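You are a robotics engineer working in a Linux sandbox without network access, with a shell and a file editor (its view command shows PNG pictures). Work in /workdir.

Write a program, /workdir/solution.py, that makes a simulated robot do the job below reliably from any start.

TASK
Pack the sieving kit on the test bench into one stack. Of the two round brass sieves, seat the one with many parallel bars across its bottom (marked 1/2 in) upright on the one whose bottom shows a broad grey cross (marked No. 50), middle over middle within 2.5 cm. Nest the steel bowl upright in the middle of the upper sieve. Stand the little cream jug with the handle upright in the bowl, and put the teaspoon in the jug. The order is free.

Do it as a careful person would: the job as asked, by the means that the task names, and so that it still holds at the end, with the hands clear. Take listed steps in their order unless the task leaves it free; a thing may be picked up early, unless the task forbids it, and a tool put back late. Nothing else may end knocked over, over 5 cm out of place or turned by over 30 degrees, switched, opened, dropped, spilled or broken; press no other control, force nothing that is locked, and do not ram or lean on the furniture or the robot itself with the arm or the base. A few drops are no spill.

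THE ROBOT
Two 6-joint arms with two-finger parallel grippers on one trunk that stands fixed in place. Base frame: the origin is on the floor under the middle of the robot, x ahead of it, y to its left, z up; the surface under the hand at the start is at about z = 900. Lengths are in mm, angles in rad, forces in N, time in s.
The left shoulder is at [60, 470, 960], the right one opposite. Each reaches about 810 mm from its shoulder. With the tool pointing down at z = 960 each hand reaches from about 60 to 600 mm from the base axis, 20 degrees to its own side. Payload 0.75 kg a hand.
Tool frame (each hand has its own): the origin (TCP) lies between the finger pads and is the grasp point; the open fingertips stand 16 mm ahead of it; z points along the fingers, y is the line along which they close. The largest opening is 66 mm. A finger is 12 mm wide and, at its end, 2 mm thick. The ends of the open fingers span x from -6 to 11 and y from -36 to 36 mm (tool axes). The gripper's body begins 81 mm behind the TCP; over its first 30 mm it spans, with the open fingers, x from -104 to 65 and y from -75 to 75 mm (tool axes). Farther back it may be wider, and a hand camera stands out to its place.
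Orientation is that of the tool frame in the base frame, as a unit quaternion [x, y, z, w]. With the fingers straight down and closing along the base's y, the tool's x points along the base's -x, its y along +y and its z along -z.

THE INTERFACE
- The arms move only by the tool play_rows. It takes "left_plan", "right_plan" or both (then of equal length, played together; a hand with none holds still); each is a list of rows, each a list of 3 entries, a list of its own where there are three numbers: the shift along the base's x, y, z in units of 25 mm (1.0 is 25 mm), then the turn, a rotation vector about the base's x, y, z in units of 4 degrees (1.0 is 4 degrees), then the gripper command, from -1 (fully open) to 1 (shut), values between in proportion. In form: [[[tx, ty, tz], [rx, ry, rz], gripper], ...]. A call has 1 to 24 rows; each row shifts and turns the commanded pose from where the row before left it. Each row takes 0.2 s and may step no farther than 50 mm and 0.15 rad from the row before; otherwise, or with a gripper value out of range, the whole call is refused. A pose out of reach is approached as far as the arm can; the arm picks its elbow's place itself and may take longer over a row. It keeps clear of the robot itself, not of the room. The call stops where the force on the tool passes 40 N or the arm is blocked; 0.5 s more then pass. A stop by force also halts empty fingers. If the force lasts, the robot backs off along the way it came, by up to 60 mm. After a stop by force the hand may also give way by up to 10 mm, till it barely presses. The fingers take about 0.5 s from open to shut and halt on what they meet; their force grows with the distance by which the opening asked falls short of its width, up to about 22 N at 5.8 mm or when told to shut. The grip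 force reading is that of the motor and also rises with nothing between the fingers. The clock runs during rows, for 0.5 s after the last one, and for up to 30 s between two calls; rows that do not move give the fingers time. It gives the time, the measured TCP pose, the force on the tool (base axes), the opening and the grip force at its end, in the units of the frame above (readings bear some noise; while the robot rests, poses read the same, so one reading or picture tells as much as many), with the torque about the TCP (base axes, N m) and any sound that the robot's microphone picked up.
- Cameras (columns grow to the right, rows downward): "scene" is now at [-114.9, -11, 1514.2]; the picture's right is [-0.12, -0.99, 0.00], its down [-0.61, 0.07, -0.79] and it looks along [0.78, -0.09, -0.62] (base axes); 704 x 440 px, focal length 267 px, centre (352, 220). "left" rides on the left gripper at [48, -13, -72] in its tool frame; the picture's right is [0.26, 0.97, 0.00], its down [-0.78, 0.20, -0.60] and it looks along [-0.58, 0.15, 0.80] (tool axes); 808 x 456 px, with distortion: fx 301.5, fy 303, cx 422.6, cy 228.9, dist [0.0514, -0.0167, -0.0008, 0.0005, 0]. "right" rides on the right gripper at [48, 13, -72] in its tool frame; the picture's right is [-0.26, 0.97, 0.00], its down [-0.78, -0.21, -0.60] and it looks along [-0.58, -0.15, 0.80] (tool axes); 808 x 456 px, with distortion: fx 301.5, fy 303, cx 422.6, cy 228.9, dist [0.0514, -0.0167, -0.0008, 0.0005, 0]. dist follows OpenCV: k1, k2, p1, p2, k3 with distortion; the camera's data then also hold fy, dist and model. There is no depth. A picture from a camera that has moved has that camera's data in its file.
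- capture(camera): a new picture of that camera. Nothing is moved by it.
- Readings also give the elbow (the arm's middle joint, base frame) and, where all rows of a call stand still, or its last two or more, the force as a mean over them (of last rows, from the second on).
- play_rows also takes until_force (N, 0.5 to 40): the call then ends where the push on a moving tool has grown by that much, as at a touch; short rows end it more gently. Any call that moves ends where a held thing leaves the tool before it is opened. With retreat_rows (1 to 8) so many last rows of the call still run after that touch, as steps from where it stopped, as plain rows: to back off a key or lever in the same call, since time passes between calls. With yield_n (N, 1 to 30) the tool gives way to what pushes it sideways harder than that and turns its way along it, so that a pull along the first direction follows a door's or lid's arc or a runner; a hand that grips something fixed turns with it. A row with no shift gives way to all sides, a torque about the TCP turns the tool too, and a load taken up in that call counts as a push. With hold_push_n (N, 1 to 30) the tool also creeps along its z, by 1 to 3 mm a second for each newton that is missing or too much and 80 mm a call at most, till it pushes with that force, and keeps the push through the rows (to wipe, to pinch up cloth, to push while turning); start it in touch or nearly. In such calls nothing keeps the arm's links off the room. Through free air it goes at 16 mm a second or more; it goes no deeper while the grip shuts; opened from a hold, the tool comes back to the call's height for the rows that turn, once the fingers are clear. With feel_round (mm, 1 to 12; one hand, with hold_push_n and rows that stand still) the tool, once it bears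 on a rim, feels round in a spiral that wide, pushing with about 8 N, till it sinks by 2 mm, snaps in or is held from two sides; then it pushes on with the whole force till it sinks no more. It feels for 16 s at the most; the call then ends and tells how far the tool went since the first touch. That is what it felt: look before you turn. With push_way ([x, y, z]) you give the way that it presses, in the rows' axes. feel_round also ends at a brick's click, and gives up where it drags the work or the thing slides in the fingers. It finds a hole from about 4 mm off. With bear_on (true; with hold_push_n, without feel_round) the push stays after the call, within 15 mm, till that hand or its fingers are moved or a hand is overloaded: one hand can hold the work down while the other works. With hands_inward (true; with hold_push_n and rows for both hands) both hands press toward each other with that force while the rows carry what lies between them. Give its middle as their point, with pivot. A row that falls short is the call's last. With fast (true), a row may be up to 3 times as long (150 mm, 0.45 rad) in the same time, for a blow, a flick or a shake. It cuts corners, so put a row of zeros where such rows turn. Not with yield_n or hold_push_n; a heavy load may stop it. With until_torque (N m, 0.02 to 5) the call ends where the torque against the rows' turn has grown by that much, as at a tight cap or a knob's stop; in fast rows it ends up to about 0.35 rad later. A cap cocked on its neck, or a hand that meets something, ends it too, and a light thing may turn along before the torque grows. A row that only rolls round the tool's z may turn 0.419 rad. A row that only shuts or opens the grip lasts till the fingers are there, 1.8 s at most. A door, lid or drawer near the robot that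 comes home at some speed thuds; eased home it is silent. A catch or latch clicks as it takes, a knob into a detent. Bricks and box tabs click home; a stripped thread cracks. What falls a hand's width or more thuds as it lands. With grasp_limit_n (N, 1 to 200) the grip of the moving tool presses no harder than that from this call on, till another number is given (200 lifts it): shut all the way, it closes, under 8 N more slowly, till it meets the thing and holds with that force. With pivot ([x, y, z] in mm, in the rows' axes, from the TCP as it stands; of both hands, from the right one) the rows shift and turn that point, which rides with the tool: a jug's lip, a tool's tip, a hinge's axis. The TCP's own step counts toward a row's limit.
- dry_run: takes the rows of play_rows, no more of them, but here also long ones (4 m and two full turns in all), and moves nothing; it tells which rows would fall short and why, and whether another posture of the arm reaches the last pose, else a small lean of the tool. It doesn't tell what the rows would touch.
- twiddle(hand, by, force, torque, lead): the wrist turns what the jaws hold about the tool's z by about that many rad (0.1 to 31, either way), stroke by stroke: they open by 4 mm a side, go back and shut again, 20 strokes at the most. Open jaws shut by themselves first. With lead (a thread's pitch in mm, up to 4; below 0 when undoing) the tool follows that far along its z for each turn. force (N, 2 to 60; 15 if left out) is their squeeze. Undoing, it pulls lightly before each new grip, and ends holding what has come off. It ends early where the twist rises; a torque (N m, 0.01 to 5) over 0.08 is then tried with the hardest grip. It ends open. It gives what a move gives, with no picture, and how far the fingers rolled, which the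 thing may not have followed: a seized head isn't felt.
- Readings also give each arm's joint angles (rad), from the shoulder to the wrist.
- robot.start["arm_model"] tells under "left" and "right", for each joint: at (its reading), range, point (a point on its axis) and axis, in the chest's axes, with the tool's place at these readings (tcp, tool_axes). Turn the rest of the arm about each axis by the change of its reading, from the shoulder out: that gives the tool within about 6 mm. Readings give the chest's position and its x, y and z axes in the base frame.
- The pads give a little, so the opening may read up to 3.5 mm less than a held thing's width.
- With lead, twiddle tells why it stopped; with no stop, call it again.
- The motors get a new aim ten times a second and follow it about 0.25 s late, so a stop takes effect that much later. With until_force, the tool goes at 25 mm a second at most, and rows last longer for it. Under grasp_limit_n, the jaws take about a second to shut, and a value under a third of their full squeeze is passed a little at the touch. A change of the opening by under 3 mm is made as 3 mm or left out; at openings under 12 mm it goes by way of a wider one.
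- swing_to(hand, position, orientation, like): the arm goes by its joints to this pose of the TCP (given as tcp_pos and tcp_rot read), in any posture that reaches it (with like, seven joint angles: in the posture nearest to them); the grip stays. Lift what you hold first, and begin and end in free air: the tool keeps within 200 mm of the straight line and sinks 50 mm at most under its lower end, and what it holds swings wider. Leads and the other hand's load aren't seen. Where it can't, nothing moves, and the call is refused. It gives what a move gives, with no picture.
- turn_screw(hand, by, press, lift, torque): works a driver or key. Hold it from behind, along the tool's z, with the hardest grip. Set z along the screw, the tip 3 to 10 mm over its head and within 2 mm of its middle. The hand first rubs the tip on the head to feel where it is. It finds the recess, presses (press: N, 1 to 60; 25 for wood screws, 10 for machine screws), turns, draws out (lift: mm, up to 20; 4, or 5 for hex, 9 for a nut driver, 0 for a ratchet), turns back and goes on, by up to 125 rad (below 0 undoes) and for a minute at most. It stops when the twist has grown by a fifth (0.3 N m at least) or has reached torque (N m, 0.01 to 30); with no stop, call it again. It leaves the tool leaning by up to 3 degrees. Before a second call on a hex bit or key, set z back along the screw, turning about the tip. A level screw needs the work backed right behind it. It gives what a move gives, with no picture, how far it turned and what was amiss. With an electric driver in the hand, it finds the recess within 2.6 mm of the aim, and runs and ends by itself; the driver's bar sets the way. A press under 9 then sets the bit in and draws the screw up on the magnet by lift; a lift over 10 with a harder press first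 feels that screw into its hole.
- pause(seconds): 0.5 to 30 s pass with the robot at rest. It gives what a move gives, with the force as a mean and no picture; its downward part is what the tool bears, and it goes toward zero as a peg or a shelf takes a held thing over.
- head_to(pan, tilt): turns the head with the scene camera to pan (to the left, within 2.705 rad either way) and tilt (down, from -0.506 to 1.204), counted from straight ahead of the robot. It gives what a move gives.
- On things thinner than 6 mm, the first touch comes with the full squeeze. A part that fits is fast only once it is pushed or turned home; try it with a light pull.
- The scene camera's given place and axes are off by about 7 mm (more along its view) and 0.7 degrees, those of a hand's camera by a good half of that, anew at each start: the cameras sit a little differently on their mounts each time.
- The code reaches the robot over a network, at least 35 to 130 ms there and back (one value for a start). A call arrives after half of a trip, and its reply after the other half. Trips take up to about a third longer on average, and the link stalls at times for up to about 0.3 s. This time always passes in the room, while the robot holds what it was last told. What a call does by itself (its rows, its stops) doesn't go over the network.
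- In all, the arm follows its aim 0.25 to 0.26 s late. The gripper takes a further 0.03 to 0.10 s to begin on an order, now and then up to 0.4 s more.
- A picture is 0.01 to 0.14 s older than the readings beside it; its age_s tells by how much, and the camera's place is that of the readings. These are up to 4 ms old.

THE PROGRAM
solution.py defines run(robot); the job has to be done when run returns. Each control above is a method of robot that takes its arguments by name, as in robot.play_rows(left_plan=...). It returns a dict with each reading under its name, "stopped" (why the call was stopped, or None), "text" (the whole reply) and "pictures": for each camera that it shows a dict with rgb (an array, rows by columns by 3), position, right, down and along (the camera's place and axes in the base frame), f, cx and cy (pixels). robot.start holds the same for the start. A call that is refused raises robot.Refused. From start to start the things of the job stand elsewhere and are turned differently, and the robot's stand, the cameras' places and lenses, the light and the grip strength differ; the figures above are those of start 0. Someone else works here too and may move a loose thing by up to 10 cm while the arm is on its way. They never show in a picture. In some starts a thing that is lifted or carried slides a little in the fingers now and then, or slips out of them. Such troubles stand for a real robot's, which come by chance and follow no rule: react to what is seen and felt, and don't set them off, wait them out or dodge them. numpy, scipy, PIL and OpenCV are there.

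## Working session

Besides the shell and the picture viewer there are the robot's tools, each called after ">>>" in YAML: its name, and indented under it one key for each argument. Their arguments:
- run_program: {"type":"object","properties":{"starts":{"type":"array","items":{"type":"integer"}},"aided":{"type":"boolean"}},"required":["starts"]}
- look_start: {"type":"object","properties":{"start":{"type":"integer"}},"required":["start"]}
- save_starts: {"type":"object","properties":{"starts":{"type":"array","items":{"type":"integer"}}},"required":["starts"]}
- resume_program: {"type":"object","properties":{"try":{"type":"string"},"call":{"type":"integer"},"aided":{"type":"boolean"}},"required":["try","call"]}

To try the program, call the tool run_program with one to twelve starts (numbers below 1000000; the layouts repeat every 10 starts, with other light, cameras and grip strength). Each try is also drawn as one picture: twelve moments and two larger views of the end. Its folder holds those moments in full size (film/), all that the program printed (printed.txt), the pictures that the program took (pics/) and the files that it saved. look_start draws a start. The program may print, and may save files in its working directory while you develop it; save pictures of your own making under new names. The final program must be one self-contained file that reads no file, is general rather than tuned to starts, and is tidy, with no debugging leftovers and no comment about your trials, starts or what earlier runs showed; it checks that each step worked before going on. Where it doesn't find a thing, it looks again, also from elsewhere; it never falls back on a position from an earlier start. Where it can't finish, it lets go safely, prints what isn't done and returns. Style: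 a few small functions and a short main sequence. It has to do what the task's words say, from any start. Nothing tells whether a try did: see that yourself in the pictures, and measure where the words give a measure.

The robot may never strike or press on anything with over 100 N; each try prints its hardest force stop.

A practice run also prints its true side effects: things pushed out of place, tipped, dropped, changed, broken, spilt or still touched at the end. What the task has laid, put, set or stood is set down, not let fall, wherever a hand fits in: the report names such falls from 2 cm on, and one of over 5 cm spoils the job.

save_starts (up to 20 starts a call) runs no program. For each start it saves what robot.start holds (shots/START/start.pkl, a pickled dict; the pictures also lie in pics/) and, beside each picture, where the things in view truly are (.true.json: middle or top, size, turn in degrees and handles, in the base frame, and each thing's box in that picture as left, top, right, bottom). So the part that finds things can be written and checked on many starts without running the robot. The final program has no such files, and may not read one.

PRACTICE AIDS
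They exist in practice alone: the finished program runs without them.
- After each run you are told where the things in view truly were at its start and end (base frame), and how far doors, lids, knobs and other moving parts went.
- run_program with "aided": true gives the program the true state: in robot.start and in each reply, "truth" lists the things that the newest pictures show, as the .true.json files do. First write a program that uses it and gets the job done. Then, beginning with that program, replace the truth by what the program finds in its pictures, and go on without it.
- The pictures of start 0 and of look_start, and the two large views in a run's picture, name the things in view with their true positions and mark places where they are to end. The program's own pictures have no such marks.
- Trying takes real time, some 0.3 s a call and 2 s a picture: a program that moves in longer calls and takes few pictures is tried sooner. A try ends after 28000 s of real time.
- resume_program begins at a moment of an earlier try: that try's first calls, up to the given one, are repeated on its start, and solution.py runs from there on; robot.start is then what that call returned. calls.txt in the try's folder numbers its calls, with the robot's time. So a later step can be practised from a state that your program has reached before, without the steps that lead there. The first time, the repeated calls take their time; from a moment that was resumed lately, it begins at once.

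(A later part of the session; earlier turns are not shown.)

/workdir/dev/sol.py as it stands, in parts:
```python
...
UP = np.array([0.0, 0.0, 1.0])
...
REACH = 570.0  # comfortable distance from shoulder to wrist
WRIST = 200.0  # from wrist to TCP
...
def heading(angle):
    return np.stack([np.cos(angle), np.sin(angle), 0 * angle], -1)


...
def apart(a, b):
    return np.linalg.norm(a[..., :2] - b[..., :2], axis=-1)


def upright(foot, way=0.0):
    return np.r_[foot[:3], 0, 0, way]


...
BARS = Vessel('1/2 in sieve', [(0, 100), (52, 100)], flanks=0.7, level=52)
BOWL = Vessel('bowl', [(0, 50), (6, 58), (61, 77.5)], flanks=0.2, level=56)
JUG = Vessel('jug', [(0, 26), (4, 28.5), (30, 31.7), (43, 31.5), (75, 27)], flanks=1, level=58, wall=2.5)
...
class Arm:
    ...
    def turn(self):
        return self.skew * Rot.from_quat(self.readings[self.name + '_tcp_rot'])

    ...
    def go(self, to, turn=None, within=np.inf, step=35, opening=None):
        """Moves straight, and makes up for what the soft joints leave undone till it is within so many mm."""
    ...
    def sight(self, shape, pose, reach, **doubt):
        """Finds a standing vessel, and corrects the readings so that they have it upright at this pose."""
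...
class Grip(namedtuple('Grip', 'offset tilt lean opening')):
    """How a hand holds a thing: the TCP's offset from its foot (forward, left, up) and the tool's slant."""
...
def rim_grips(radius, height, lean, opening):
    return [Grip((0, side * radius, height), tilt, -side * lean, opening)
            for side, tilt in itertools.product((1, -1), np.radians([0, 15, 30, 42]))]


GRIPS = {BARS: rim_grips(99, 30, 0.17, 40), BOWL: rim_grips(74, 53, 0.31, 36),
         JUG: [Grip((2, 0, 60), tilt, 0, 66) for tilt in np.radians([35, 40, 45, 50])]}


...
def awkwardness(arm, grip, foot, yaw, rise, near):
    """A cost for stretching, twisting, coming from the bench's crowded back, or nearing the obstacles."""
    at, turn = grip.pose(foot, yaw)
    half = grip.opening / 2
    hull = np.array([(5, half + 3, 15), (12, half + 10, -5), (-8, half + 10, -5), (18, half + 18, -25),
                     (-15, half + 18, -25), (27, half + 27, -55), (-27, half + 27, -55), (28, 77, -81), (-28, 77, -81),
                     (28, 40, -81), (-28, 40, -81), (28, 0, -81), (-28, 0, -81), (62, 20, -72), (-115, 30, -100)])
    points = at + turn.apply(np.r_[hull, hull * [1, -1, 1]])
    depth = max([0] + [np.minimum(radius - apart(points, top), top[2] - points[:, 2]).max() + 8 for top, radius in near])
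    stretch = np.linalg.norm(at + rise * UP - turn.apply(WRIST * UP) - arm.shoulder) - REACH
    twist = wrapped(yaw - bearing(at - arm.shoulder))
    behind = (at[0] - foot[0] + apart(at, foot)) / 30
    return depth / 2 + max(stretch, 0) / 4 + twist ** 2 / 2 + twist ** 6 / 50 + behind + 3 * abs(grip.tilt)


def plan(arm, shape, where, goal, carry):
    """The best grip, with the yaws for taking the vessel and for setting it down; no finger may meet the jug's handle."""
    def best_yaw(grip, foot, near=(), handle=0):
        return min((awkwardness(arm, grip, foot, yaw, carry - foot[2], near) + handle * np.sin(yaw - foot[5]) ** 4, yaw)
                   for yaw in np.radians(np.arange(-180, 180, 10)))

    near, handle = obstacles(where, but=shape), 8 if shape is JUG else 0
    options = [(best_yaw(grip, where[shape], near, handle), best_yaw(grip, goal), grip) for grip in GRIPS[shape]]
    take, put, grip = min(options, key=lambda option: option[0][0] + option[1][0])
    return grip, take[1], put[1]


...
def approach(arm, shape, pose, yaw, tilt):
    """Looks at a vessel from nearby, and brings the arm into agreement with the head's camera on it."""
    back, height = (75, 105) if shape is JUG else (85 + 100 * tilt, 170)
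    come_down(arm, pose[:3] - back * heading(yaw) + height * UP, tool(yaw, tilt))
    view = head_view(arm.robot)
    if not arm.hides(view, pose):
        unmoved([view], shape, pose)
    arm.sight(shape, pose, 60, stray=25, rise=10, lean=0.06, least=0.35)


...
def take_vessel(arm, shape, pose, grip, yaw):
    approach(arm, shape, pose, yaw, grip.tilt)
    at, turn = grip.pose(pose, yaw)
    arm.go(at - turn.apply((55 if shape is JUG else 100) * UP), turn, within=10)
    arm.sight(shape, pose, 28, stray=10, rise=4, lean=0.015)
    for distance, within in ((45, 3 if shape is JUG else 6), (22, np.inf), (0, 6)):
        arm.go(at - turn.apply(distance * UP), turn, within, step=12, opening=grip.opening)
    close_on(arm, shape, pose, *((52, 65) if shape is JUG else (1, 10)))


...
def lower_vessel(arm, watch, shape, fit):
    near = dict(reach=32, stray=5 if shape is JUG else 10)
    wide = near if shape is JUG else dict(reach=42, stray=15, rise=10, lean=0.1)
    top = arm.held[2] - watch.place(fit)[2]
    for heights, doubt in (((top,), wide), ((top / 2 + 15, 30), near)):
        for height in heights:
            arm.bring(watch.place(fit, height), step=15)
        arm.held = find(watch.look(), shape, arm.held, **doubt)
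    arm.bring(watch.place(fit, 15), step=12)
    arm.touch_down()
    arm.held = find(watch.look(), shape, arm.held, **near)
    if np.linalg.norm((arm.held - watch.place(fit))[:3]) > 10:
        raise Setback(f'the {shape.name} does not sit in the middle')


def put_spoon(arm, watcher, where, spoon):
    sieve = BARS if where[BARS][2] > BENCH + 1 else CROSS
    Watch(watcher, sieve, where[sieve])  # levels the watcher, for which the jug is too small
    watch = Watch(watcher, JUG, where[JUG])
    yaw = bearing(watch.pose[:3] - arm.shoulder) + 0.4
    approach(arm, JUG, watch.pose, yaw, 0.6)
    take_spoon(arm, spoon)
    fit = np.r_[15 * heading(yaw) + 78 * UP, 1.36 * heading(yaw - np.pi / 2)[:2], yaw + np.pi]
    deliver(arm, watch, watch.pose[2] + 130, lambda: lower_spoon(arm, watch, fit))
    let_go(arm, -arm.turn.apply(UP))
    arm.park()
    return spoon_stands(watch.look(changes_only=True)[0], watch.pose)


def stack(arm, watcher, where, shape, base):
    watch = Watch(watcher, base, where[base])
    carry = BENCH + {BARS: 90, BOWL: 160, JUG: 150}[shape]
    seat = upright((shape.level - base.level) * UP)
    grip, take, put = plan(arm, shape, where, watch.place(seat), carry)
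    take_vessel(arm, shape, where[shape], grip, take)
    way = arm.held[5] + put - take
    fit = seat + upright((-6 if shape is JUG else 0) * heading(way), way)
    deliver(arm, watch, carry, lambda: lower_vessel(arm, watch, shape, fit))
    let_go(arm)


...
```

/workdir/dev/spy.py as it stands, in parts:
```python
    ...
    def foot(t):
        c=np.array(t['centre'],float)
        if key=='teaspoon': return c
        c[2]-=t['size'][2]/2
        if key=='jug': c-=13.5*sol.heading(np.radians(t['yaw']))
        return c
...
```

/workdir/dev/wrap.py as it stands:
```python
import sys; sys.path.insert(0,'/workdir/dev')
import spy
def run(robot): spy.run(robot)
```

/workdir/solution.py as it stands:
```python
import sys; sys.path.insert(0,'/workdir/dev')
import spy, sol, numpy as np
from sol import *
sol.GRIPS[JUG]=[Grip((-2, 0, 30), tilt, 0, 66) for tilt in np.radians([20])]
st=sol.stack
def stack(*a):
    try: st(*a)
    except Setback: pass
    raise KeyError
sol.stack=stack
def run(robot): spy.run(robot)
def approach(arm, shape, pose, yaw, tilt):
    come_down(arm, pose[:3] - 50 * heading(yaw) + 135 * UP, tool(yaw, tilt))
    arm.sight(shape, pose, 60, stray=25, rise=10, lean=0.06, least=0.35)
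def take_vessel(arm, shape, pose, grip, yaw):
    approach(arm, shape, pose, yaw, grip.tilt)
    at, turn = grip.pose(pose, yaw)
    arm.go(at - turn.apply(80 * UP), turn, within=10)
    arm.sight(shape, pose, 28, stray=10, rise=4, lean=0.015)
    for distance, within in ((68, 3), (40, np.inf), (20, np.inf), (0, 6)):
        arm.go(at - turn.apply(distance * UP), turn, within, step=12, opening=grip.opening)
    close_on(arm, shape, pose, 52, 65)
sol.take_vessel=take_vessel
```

```bash
cd /workdir; python3 - <<'E'
s=open('dev/sol.py').read()
def rep(a,b):
    global s
    assert s.count(a)==1,(s.count(a),a); s=s.replace(a,b)
rep('''GRIPS = {BARS: rim_grips(99, 30, 0.17, 40), BOWL: rim_grips(74, 53, 0.31, 36),
         JUG: [Grip((2, 0, 60), tilt, 0, 66) for tilt in np.radians([35, 40, 45, 50])]}
''','''# The jug is safest with its belly in the fingers; a tilted tool reaches farther, but the bowl's rim keeps it higher.
GRIPS = {BARS: rim_grips(99, 30, 0.17, 40), BOWL: rim_grips(74, 53, 0.31, 36),
         JUG: [Grip((-1, 0, height), np.radians(tilt), 0, 66)
               for tilt, height in ((25, 28), (30, 32), (35, 39), (40, 46), (45, 51), (50, 56))]}
''')
rep('''    stretch = np.linalg.norm(at + rise * UP - turn.apply(WRIST * UP) - arm.shoulder) - REACH
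''','''    stretch = np.linalg.norm(at + rise * UP - turn.apply(WRIST * UP) - arm.shoulder - arm.shift) - REACH
''')
rep('''    return depth / 2 + max(stretch, 0) / 4 + twist ** 2 / 2 + twist ** 6 / 50 + behind + 3 * abs(grip.tilt)
''','''    strain = max(stretch / 4, stretch - 18, 0) + twist ** 2 / 2 + twist ** 6 / 50
    return depth / 2 + strain + behind + 3 * grip.tilt + grip.offset[2] / 5
''')
rep('''    back, height = (75, 105) if shape is JUG else (85 + 100 * tilt, 170)
''','''    back, height = (120 * np.sin(tilt), 45 + 120 * np.cos(tilt)) if shape is JUG else (85 + 100 * tilt, 170)
''')
rep('''    arm.go(at - turn.apply((55 if shape is JUG else 100) * UP), turn, within=10)
    arm.sight(shape, pose, 28, stray=10, rise=4, lean=0.015)
    for distance, within in ((45, 3 if shape is JUG else 6), (22, np.inf), (0, 6)):
        arm.go(at - turn.apply(distance * UP), turn, within, step=12, opening=grip.opening)
''','''    ready = (93 - grip.offset[2]) / np.cos(grip.tilt) if shape is JUG else 45
    arm.go(at - turn.apply((ready + 10 if shape is JUG else 100) * UP), turn, within=10)
    arm.sight(shape, pose, 28, stray=10, rise=4, lean=0.015)
    for share, within in ((1, 3 if shape is JUG else 6), (0.65, np.inf), (0.3, np.inf), (0, 6)):
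        arm.go(at - turn.apply(share * ready * UP), turn, within, step=12, opening=grip.opening)
''')
rep("    near = dict(reach=32, stray=5 if shape is JUG else 10)","    near = dict(reach=32, stray=5 if shape is JUG else 10, least=0.12)")
rep("    approach(arm, JUG, watch.pose, yaw, 0.6)\n","    approach(arm, JUG, watch.pose, yaw, np.interp(apart(watch.pose, arm.shoulder), (540, 660), (0.4, 0.85)))\n")
rep("BARS: 90, BOWL: 160, JUG: 150}","BARS: 90, BOWL: 160, JUG: 145}")
rep("    grip, take, put = plan(","    arm.shift = watcher.shift  # a first guess at how the head's camera is off\n    grip, take, put = plan(")
rep("upright((-6 if shape is JUG else 0) * heading(way), way)","upright((-4 if shape is JUG else 0) * heading(way), way)")
open('dev/sol.py','w').write(s)
E
cp dev/wrap.py solution.py; cat dev/mock.py | head -40
```

```text
import sys; sys.path.insert(0,'/workdir/dev')
import sol, pickle, json, numpy as np
from scipy.spatial.transform import Rotation as Rot
class Mock:
    class Refused(Exception): pass
    def __init__(s,n): s.start=pickle.load(open('/workdir/shots/%d/start.pkl'%n,'rb')); s.r={k:v for k,v in s.start.items() if k!='pictures'}; s.calls=0; s.worst=0; s.where=[]
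    def head_to(s,**k): return s.r
    def capture(s,camera): return dict(pictures=s.start['pictures'])
    def play_rows(s,**k):
        s.calls+=1; s.r['stopped']=None
        if 'hold_push_n' in k:
            h='left' if 'left_plan' in k else 'right'; s.r[h+'_tcp_pos']=np.array(s.r[h+'_tcp_pos'])-[0,0,14]
        for h in('left','right'):
            assert len(k.get(h+'_plan',[]))<=24
            for t,w,g in k.get(h+'_plan',[]):
                assert np.linalg.norm(t)<=2 and np.radians(np.linalg.norm(w)*4)<=0.15,(t,w)
                s.r[h+'_tcp_pos']=np.array(s.r[h+'_tcp_pos'])+25*np.array(t); R=Rot.from_rotvec(np.radians(w)*4)*Rot.from_quat(s.r[h+'_tcp_rot']); s.r[h+'_tcp_rot']=R.as_quat(); s.r[h+'_finger_gap']=max((1-g)*33,s.width)
                sh=np.array([60,470 if h=='left' else -470,960]); W=s.r[h+'_tcp_pos']-R.apply([0,0,200])-sh; d=np.linalg.norm(W)
                el=np.arctan2(W[2],np.hypot(*W[:2]))-np.arccos(np.clip((d*d+306**2-301**2)/(2*d*306),-1,1)); fore=np.r_[np.cos(el)*W[:2]/np.hypot(*W[:2]),np.sin(el)]
                pitch=np.degrees(np.arccos(fore@R.apply([0,0,1])))
                if (d>592 or pitch>122) and not any(w[1]==s.calls for w in s.where): s.where.append((h[0],s.calls,tuple(s.r[h+'_tcp_pos'].round().astype(int).tolist()),round(d),round(pitch)))
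            if h+'_plan' in k and V: print(s.calls,h,s.r[h+'_tcp_pos'].round(),round(d),round(pitch),np.degrees((R*sol.DOWN.inv()).as_euler('ZXY')).round())
        return s.r
    width=5
V='-v' in sys.argv
sol.find=lambda view,shape,guess,*a,**k: guess.copy()
sol.Arm.calibrate=lambda *a:None
pl=sol.plan
def plan(arm,shape,*a):
    r=pl(arm,shape,*a); print(' ',shape.name,r[0].offset,np.degrees([r[0].tilt,r[1],r[2]]).round(),end=' |'); Mock.width=60 if shape is sol.JUG else 5; return r
sol.plan=plan
def truth_where(n,stage):
    T=json.load(open('/workdir/shots/%d/pics/000_scene.true.json'%n)); T=T['things'] if isinstance(T,dict) else T
    return T
L={0:[(447,255),(450,13),(445,-297),(412,-200,0),(410,-115,0)],1:[(427,249),(430,30),(400,-377),(381,-224,3),(410,-115,0)],2:[(480,210),(442,-18),(438,-396),(394,-242,98),(460,-165,0)],3:[(451,265),(401,28),(445,-297),(412,-200,0),(427,-114,-2)],4:[(530,260),(496,23),(545,-297),(512,-200,0),(469,-138,180)],5:[(427,200),(423,-19),(388,-403),(412,-250,0),(445,-174,171)],6:[(430,210),(421,-28),(399,-454),(412,-250,0),(438,-176,1)],7:[(455,266),(484,40),(452,-395),(465,-216,4),(460,-115,0)],8:[(422,214),(395,-25),(389,-426),(412,-250,0),(410,-165,0)],9:[(515,219),(492,-19),(458,-425),(462,-250,0),(460,-165,0)]}
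st=sol.stack
def stack(arm,watcher,where,shape,base):
    st(arm,watcher,where,shape,base); W[shape]=np.r_[W[sol.CROSS][:2],900+shape.level,0,0,0]
sol.stack=stack
sol.spoon_stands=lambda *a: True
```

```bash
cd /workdir; python3 dev/mock.py 0 1 2 3 4 5 6 7 8 9 2>&1 | sed 's/  */ /g' | cut -c1-330
```

```text
0 1/2 in sieve (0, -99, 30) [ 0. -80. -100.] | bowl (0, 74, 53) [30. 70. 90.] | jug (-1, 0, 39) [35. 10. 50.] |91 
 [('l', 49, (353, 30, 1090), 602, 109)]
1 1/2 in sieve (0, -99, 30) [ 0. -80. -90.] | bowl (0, 74, 53) [30. 70. 90.] | jug (-1, 0, 39) [35. 20. 50.] |92 
 [('l', 49, (331, 30, 1090), 597, 108)]
2 1/2 in sieve (0, -99, 30) [ 0. -80. -120.] | bowl (0, 74, 53) [ 15. 70. 100.] | jug (-1, 0, 32) [30. 80. 50.] |92 
 [('l', 49, (356, 31, 1090), 597, 104)]
3 1/2 in sieve (0, -99, 30) [ 0. -80. -90.] | bowl (0, 74, 53) [ 15. 70. 120.] | jug (-1, 0, 32) [30. 10. 60.] |92 
 []
4 1/2 in sieve (0, -99, 30) [ 0. -70. -110.] | bowl (0, 74, 53) [42. 70. 80.] | jug (-1, 0, 56) [50. 10. 50.] |90 
 [('r', 17, (509, -138, 1046), 598, 99), ('l', 48, (403, 57, 1090), 604, 109)]
5 1/2 in sieve (0, -99, 30) [ 0. -80. -110.] | bowl (0, 74, 53) [ 0. 70. 120.] | jug (-1, 0, 28) [25. 10. 50.] |91 
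 [('l', 48, (330, 15, 1090), 600, 107)]
6 1/2 in sieve (0, -99, 30) [ 0. -80. -110.] | bowl (0, 74, 53) [ 0. 60. 120.] | jug (-1, 0, 28) [25. 10. 50.] |92 
 [('l', 49, (328, 6, 1090), 606, 113)]
7 1/2 in sieve (0, -99, 30) [ 0. -80. -100.] | bowl (0, 74, 53) [42. 70. 90.] | jug (-1, 0, 56) [50. 20. 50.] |92 
 [('r', 7, (451, -162, 1086), 592, 110), ('l', 49, (387, 57, 1090), 599, 107)]
8 1/2 in sieve (0, -99, 30) [ 0. -80. -110.] | bowl (0, 74, 53) [ 0. 60. 110.] | jug (-1, 0, 28) [25. 10. 50.] |92 
 [('l', 49, (302, 9, 1090), 594, 105)]
9 1/2 in sieve (0, -99, 30) [ 15. -80. -110.] | bowl (0, 74, 53) [30. 60. 90.] | jug (-1, 0, 46) [40. 10. 50.] |92 
 [('l', 49, (399, 15, 1090), 604, 101)]
```

```bash
cd /workdir; python3 - <<'E'
s=open('dev/sol.py').read()
def rep(a,b):
    global s
    assert s.count(a)==1,(s.count(a),a); s=s.replace(a,b)
rep("np.sin(yaw - foot[5]) ** 4","np.sin(yaw - foot[5]) ** 12"); rep("8 if shape is JUG else 0\n","24 if shape is JUG else 0\n"); rep("else 10, least=0.12)","else 10, least=0.16)")
open('dev/sol.py','w').write(s)
E
python3 dev/mock.py 0 2 4 7 8 2>&1 | sed 's/  */ /g' | grep -o "jug.*"
```

```text
jug (-1, 0, 39) [35. 30. 50.] |91 
jug (-1, 0, 32) [30. 60. 50.] |92 
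jug (-1, 0, 56) [50. 30. 50.] |90 
jug (-1, 0, 56) [50. 30. 50.] |92 
jug (-1, 0, 28) [25. 30. 50.] |92 
```

>>> run_program:
  starts: [58,55,57,59,60,62]
  aided: true

```text
start 58: the program ran to its end; ended at 220 s after 159 calls; force stops 0; side effects: none; picture: runs/029_start58/film.png
truly, at the start (base frame, mm): test sieve middle [422.0, 214.0, 926.0], turned -94.0 degrees; test sieve middle [395.0, -25.0, 926.0], turned -95.0 degrees; weighing bowl middle [389.0, -426.0, 930.0], turned -84.0 degrees; creamer jug middle [412.0, -250.0, 937.0], turned 0.0 degrees; teaspoon middle [410.0, -165.0, 907.0], turned 0.0 degrees; pan of damp stone middle [410.0, 440.0, 952.0], turned -87.0 degrees; pan of damp stone middle [410.0, 440.0, 917.0], turned -90.0 degrees; tin of asphalt binder middle [410.0, 610.0, 927.0], turned 0.0 degrees; sample cup middle [560.0, 440.0, 955.0], turned 0.0 degrees; sample oven power switch middle [506.0, 665.0, 957.0], turned to -12.0 degrees (shut -12.0, open 12.0); asphalt core middle [410.0, 720.0, 931.0], turned 0.0 degrees; sample oven door middle [495.0, 773.0, 1137.0], turned to 0.0 degrees (shut 0.0, open 110.0); gauge plunger middle [655.0, -100.0, 1093.0], slid to -0.0 (shut 0.0, open 75.0); bench balance tare key middle [549.0, -455.0, 938.0], slid to -0.0 (shut 0.0, open 3.0)
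truly, at the end (base frame, mm): test sieve middle [392.0, -28.0, 978.0], turned -101.0 degrees; test sieve middle [395.0, -25.0, 926.0], turned -95.0 degrees; weighing bowl middle [387.0, -29.0, 986.0], turned -44.0 degrees; creamer jug middle [396.0, -25.0, 997.0], turned 15.0 degrees; teaspoon middle [394.0, -16.0, 1022.0], turned -114.0 degrees; pan of damp stone middle [410.0, 440.0, 952.0], turned -87.0 degrees; pan of damp stone middle [410.0, 440.0, 917.0], turned -90.0 degrees; tin of asphalt binder middle [410.0, 610.0, 927.0], turned 0.0 degrees; asphalt core middle [410.0, 720.0, 931.0], turned 0.0 degrees; sample cup middle [560.0, 440.0, 955.0], turned 0.0 degrees; sample oven power switch middle [506.0, 665.0, 957.0], turned to -12.0 degrees (shut -12.0, open 12.0); bench balance tare key middle [549.0, -455.0, 938.0], slid to -0.0 (shut 0.0, open 3.0); sample oven door middle [495.0, 773.0, 1137.0], turned to 0.0 degrees (shut 0.0, open 110.0)
truly, parts that move: sample oven power switch turns from -12 (shut) to 12 (open) degrees: -12 at the start, -12 to -12 on the way, -12 at the end; sample oven door turns from 0 (shut) to 110 (open) degrees: 0 at the start, 0 to 0 on the way, 0 at the end; gauge plunger slides from 0 (shut) to 75 (open) mm: -0 at the start, -0 to -0 on the way, -0 at the end; bench balance tare key slides from 0 (shut) to 3 (open) mm: -0 at the start, -0 to -0 on the way, -0 at the end; hot plate dial turns from 0 (shut) to 140 (open) degrees: 0 at the start, 0 to 0 on the way, 0 at the end; bags drawer slides from 0 (shut) to 368 (open) mm: 0 at the start, 0 to 0 on the way, 0 at the end

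start 55: the program ran to its end; ended at 220 s after 156 calls; force stops 0; side effects: none; picture: runs/029_start55/film.png
truly, at the start (base frame, mm): test sieve middle [427.0, 200.0, 926.0], turned -90.0 degrees; test sieve middle [423.0, -19.0, 926.0], turned -89.0 degrees; weighing bowl middle [388.0, -403.0, 930.0], turned 41.0 degrees; creamer jug middle [412.0, -250.0, 937.0], turned 0.0 degrees; teaspoon middle [445.0, -174.0, 907.0], turned 171.0 degrees; pan of damp stone middle [410.0, 440.0, 952.0], turned -87.0 degrees; pan of damp stone middle [410.0, 440.0, 917.0], turned -90.0 degrees; tin of asphalt binder middle [410.0, 610.0, 927.0], turned 0.0 degrees; sample cup middle [560.0, 440.0, 955.0], turned 0.0 degrees; sample oven power switch middle [506.0, 665.0, 957.0], turned to -12.0 degrees (shut -12.0, open 12.0); asphalt core middle [410.0, 720.0, 931.0], turned 0.0 degrees; sample oven door middle [495.0, 773.0, 1137.0], turned to 0.0 degrees (shut 0.0, open 110.0); gauge plunger middle [655.0, -100.0, 1093.0], slid to -0.0 (shut 0.0, open 75.0); bench balance tare key middle [549.0, -455.0, 938.0], slid to -0.0 (shut 0.0, open 3.0)
truly, at the end (base frame, mm): test sieve middle [419.0, -23.0, 978.0], turned -111.0 degrees; test sieve middle [423.0, -19.0, 926.0], turned -89.0 degrees; weighing bowl middle [415.0, -21.0, 986.0], turned 96.0 degrees; creamer jug middle [424.0, -15.0, 997.0], turned 22.0 degrees; teaspoon middle [420.0, -6.0, 1022.0], turned -112.0 degrees; pan of damp stone middle [410.0, 440.0, 952.0], turned -87.0 degrees; pan of damp stone middle [410.0, 440.0, 917.0], turned -90.0 degrees; tin of asphalt binder middle [410.0, 610.0, 927.0], turned 0.0 degrees; bench balance tare key middle [549.0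, -455.0, 938.0], slid to -0.0 (shut 0.0, open 3.0); asphalt core middle [410.0, 720.0, 931.0], turned 0.0 degrees; sample cup middle [560.0, 440.0, 955.0], turned 0.0 degrees; sample oven power switch middle [506.0, 665.0, 957.0], turned to -12.0 degrees (shut -12.0, open 12.0); sample oven door middle [495.0, 773.0, 1137.0], turned to 0.0 degrees (shut 0.0, open 110.0)
truly, parts that move: sample oven power switch turns from -12 (shut) to 12 (open) degrees: -12 at the start, -12 to -12 on the way, -12 at the end; sample oven door turns from 0 (shut) to 110 (open) degrees: 0 at the start, 0 to 0 on the way, 0 at the end; gauge plunger slides from 0 (shut) to 75 (open) mm: -0 at the start, -0 to -0 on the way, -0 at the end; bench balance tare key slides from 0 (shut) to 3 (open) mm: -0 at the start, -0 to -0 on the way, -0 at the end; hot plate dial turns from 0 (shut) to 140 (open) degrees: 0 at the start, 0 to 0 on the way, 0 at the end; bags drawer slides from 0 (shut) to 368 (open) mm: 0 at the start, 0 to 0 on the way, 0 at the end; discs drawer slides from 0 (shut) to 368 (open) mm: 0 at the start, 0 to 0 on the way, 0 at the end

start 57: the program ran to its end; ended at 259 s after 180 calls; force stops 0; side effects: none; picture: runs/029_start57/film.png
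truly, at the start (base frame, mm): test sieve middle [455.0, 266.0, 926.0], turned 178.0 degrees; test sieve middle [484.0, 40.0, 926.0], turned 89.0 degrees; weighing bowl middle [452.0, -395.0, 930.0], turned 92.0 degrees; creamer jug middle [465.0, -216.0, 937.0], turned 4.0 degrees; teaspoon middle [460.0, -115.0, 907.0], turned 0.0 degrees; pan of damp stone middle [460.0, 490.0, 952.0], turned -87.0 degrees; pan of damp stone middle [460.0, 490.0, 917.0], turned -90.0 degrees; tin of asphalt binder middle [460.0, 660.0, 927.0], turned 0.0 degrees; sample cup middle [610.0, 490.0, 955.0], turned 0.0 degrees; asphalt core middle [460.0, 770.0, 931.0], turned 0.0 degrees; gauge plunger middle [705.0, -50.0, 1093.0], slid to -0.0 (shut 0.0, open 75.0); bench balance tare key middle [599.0, -405.0, 938.0], slid to -0.0 (shut 0.0, open 3.0); sample oven door middle [545.0, 823.0, 1137.0], turned to 0.0 degrees (shut 0.0, open 110.0)
truly, at the end (base frame, mm): test sieve middle [479.0, 39.0, 978.0], turned 135.0 degrees; test sieve middle [484.0, 40.0, 926.0], turned 89.0 degrees; weighing bowl middle [484.0, 43.0, 986.0], turned 105.0 degrees; creamer jug middle [488.0, 49.0, 997.0], turned 22.0 degrees; teaspoon middle [477.0, 59.0, 1022.0], turned -94.0 degrees; pan of damp stone middle [460.0, 490.0, 952.0], turned -87.0 degrees; pan of damp stone middle [460.0, 490.0, 917.0], turned -90.0 degrees; tin of asphalt binder middle [460.0, 660.0, 927.0], turned 0.0 degrees; sample cup middle [610.0, 490.0, 955.0], turned 0.0 degrees; bench balance tare key middle [599.0, -405.0, 938.0], slid to -0.0 (shut 0.0, open 3.0); asphalt core middle [460.0, 770.0, 931.0], turned 0.0 degrees; sample oven power switch middle [556.0, 715.0, 957.0], turned to -12.0 degrees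 (shut -12.0, open 12.0)
truly, parts that move: gauge plunger slides from 0 (shut) to 75 (open) mm: -0 at the start, -0 to -0 on the way, -0 at the end; bench balance tare key slides from 0 (shut) to 3 (open) mm: -0 at the start, -0 to -0 on the way, -0 at the end; sample oven door turns from 0 (shut) to 110 (open) degrees: 0 at the start, 0 to 0 on the way, 0 at the end; sample oven power switch turns from -12 (shut) to 12 (open) degrees: -12 at the start, -12 to -12 on the way, -12 at the end; hot plate dial turns from 0 (shut) to 140 (open) degrees: 0 at the start, 0 to 0 on the way, 0 at the end; bags drawer slides from 0 (shut) to 368 (open) mm: 0 at the start, 0 to 0 on the way, 0 at the end; discs drawer slides from 0 (shut) to 368 (open) mm: 0 at the start, 0 to 0 on the way, 0 at the end
['#22 the teaspoon is not to be seen']

start 59: the program ran to its end; ended at 228 s after 163 calls; force stops 0; side effects: none; picture: runs/029_start59/film.png
truly, at the start (base frame, mm): test sieve middle [515.0, 219.0, 926.0], turned -3.0 degrees; test sieve middle [492.0, -19.0, 926.0], turned -82.0 degrees; weighing bowl middle [458.0, -425.0, 930.0], turned 93.0 degrees; creamer jug middle [462.0, -250.0, 937.0], turned 0.0 degrees; teaspoon middle [460.0, -165.0, 907.0], turned 0.0 degrees; pan of damp stone middle [460.0, 440.0, 952.0], turned -87.0 degrees; pan of damp stone middle [460.0, 440.0, 917.0], turned -90.0 degrees; tin of asphalt binder middle [460.0, 610.0, 927.0], turned 0.0 degrees; asphalt core middle [460.0, 720.0, 931.0], turned 0.0 degrees; sample cup middle [610.0, 440.0, 955.0], turned 0.0 degrees; sample oven power switch middle [556.0, 665.0, 957.0], turned to -12.0 degrees (shut -12.0, open 12.0); sample oven door middle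 [545.0, 773.0, 1137.0], turned to 0.0 degrees (shut 0.0, open 110.0); bench balance tare key middle [599.0, -455.0, 938.0], slid to -0.0 (shut 0.0, open 3.0); gauge plunger middle [705.0, -100.0, 1093.0], slid to -0.0 (shut 0.0, open 75.0)
truly, at the end (base frame, mm): test sieve middle [504.0, 10.0, 978.0], turned -47.0 degrees; test sieve middle [511.0, 13.0, 926.0], turned -82.0 degrees; weighing bowl middle [511.0, 5.0, 986.0], turned 109.0 degrees; creamer jug middle [514.0, 15.0, 997.0], turned 42.0 degrees; teaspoon middle [513.0, 19.0, 1022.0], turned -123.0 degrees; pan of damp stone middle [460.0, 440.0, 952.0], turned -87.0 degrees; pan of damp stone middle [460.0, 440.0, 917.0], turned -90.0 degrees; tin of asphalt binder middle [460.0, 610.0, 927.0], turned 0.0 degrees; asphalt core middle [460.0, 720.0, 931.0], turned 0.0 degrees; sample oven power switch middle [556.0, 665.0, 957.0], turned to -12.0 degrees (shut -12.0, open 12.0); sample cup middle [610.0, 440.0, 955.0], turned 0.0 degrees; sample oven door middle [545.0, 773.0, 1137.0], turned to 0.0 degrees (shut 0.0, open 110.0); bench balance tare key middle [599.0, -455.0, 938.0], slid to -0.0 (shut 0.0, open 3.0)
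truly, parts that move: sample oven power switch turns from -12 (shut) to 12 (open) degrees: -12 at the start, -12 to -12 on the way, -12 at the end; sample oven door turns from 0 (shut) to 110 (open) degrees: 0 at the start, 0 to 0 on the way, 0 at the end; bench balance tare key slides from 0 (shut) to 3 (open) mm: -0 at the start, -0 to -0 on the way, -0 at the end; gauge plunger slides from 0 (shut) to 75 (open) mm: -0 at the start, -0 to -0 on the way, -0 at the end; hot plate dial turns from 0 (shut) to 140 (open) degrees: 0 at the start, 0 to 0 on the way, 0 at the end; bags drawer slides from 0 (shut) to 368 (open) mm: 0 at the start, 0 to 0 on the way, 0 at the end

start 60: the program ran to its end; ended at 221 s after 159 calls; force stops 0; side effects: none; picture: runs/029_start60/film.png
truly, at the start (base frame, mm): test sieve middle [447.0, 255.0, 926.0], turned 179.0 degrees; test sieve middle [450.0, 13.0, 926.0], turned 0.0 degrees; weighing bowl middle [445.0, -297.0, 930.0], turned 0.0 degrees; creamer jug middle [412.0, -200.0, 937.0], turned 0.0 degrees; teaspoon middle [410.0, -115.0, 907.0], turned 0.0 degrees; pan of damp stone middle [410.0, 490.0, 952.0], turned -87.0 degrees; pan of damp stone middle [410.0, 490.0, 917.0], turned -90.0 degrees; tin of asphalt binder middle [410.0, 660.0, 927.0], turned 0.0 degrees; sample cup middle [560.0, 490.0, 955.0], turned 0.0 degrees; sample oven power switch middle [506.0, 715.0, 957.0], turned to -12.0 degrees (shut -12.0, open 12.0); asphalt core middle [410.0, 770.0, 931.0], turned 0.0 degrees; sample oven door middle [495.0, 823.0, 1137.0], turned to 0.0 degrees (shut 0.0, open 110.0); gauge plunger middle [655.0, -50.0, 1093.0], slid to -0.0 (shut 0.0, open 75.0); hot plate dial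 middle [584.0, 235.0, 939.0], turned to 0.0 degrees (shut 0.0, open 140.0)
truly, at the end (base frame, mm): test sieve middle [451.0, 17.0, 978.0], turned 152.0 degrees; test sieve middle [450.0, 13.0, 926.0], turned 0.0 degrees; weighing bowl middle [447.0, 20.0, 986.0], turned 4.0 degrees; creamer jug middle [456.0, 19.0, 997.0], turned 17.0 degrees; teaspoon middle [453.0, 28.0, 1022.0], turned -123.0 degrees; pan of damp stone middle [410.0, 490.0, 952.0], turned -87.0 degrees; pan of damp stone middle [410.0, 490.0, 917.0], turned -90.0 degrees; tin of asphalt binder middle [410.0, 660.0, 927.0], turned 0.0 degrees; bench balance tare key middle [549.0, -405.0, 938.0], slid to -0.0 (shut 0.0, open 3.0); sample cup middle [560.0, 490.0, 955.0], turned 0.0 degrees; asphalt core middle [410.0, 770.0, 931.0], turned 0.0 degrees; sample oven door middle [495.0, 823.0, 1137.0], turned to 0.0 degrees (shut 0.0, open 110.0)
truly, parts that move: sample oven power switch turns from -12 (shut) to 12 (open) degrees: -12 at the start, -12 to -12 on the way, -12 at the end; sample oven door turns from 0 (shut) to 110 (open) degrees: 0 at the start, 0 to 0 on the way, 0 at the end; gauge plunger slides from 0 (shut) to 75 (open) mm: -0 at the start, -0 to -0 on the way, -0 at the end; hot plate dial turns from 0 (shut) to 140 (open) degrees: 0 at the start, 0 to 0 on the way, 0 at the end; bench balance tare key slides from 0 (shut) to 3 (open) mm: -0 at the start, -0 to -0 on the way, -0 at the end; bags drawer slides from 0 (shut) to 368 (open) mm: 0 at the start, 0 to 0 on the way, 0 at the end

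start 62: the program ran to its end; ended at 224 s after 162 calls; force stops 0; side effects: none; picture: runs/029_start62/film.png
truly, at the start (base frame, mm): test sieve middle [480.0, 210.0, 926.0], turned 0.0 degrees; test sieve middle [442.0, -18.0, 926.0], turned -85.0 degrees; weighing bowl middle [438.0, -396.0, 930.0], turned 172.0 degrees; creamer jug middle [394.0, -242.0, 937.0], turned 98.0 degrees; teaspoon middle [460.0, -165.0, 907.0], turned 0.0 degrees; pan of damp stone middle [460.0, 440.0, 952.0], turned -87.0 degrees; pan of damp stone middle [460.0, 440.0, 917.0], turned -90.0 degrees; tin of asphalt binder middle [460.0, 610.0, 927.0], turned 0.0 degrees; asphalt core middle [460.0, 720.0, 931.0], turned 0.0 degrees; sample cup middle [610.0, 440.0, 955.0], turned 0.0 degrees; sample oven power switch middle [556.0, 665.0, 957.0], turned to -12.0 degrees (shut -12.0, open 12.0); sample oven door middle [545.0, 773.0, 1137.0], turned to 0.0 degrees (shut 0.0, open 110.0)
truly, at the end (base frame, mm): test sieve middle [444.0, -25.0, 978.0], turned -37.0 degrees; test sieve middle [442.0, -18.0, 926.0], turned -85.0 degrees; weighing bowl middle [440.0, -26.0, 986.0], turned -141.0 degrees; creamer jug middle [435.0, -15.0, 997.0], turned 90.0 degrees; teaspoon middle [447.0, -19.0, 1022.0], turned -135.0 degrees; pan of damp stone middle [460.0, 440.0, 952.0], turned -87.0 degrees; pan of damp stone middle [460.0, 440.0, 917.0], turned -90.0 degrees; tin of asphalt binder middle [460.0, 610.0, 927.0], turned 0.0 degrees; asphalt core middle [460.0, 720.0, 931.0], turned 0.0 degrees; bench balance tare key middle [599.0, -455.0, 938.0], slid to -0.0 (shut 0.0, open 3.0); sample oven power switch middle [556.0, 665.0, 957.0], turned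 to -12.0 degrees (shut -12.0, open 12.0); sample cup middle [610.0, 440.0, 955.0], turned 0.0 degrees; sample oven door middle [545.0, 773.0, 1137.0], turned to 0.0 degrees (shut 0.0, open 110.0)
truly, parts that move: sample oven power switch turns from -12 (shut) to 12 (open) degrees: -12 at the start, -12 to -12 on the way, -12 at the end; sample oven door turns from 0 (shut) to 110 (open) degrees: 0 at the start, 0 to 0 on the way, 0 at the end; bench balance tare key slides from 0 (shut) to 3 (open) mm: -0 at the start, -0 to -0 on the way, -0 at the end; hot plate dial turns from 0 (shut) to 140 (open) degrees: 0 at the start, 0 to 0 on the way, 0 at the end; gauge plunger slides from 0 (shut) to 75 (open) mm: -0 at the start, -0 to -0 on the way, -0 at the end; bags drawer slides from 0 (shut) to 368 (open) mm: 0 at the start, 0 to 0 on the way, 0 at the end
```

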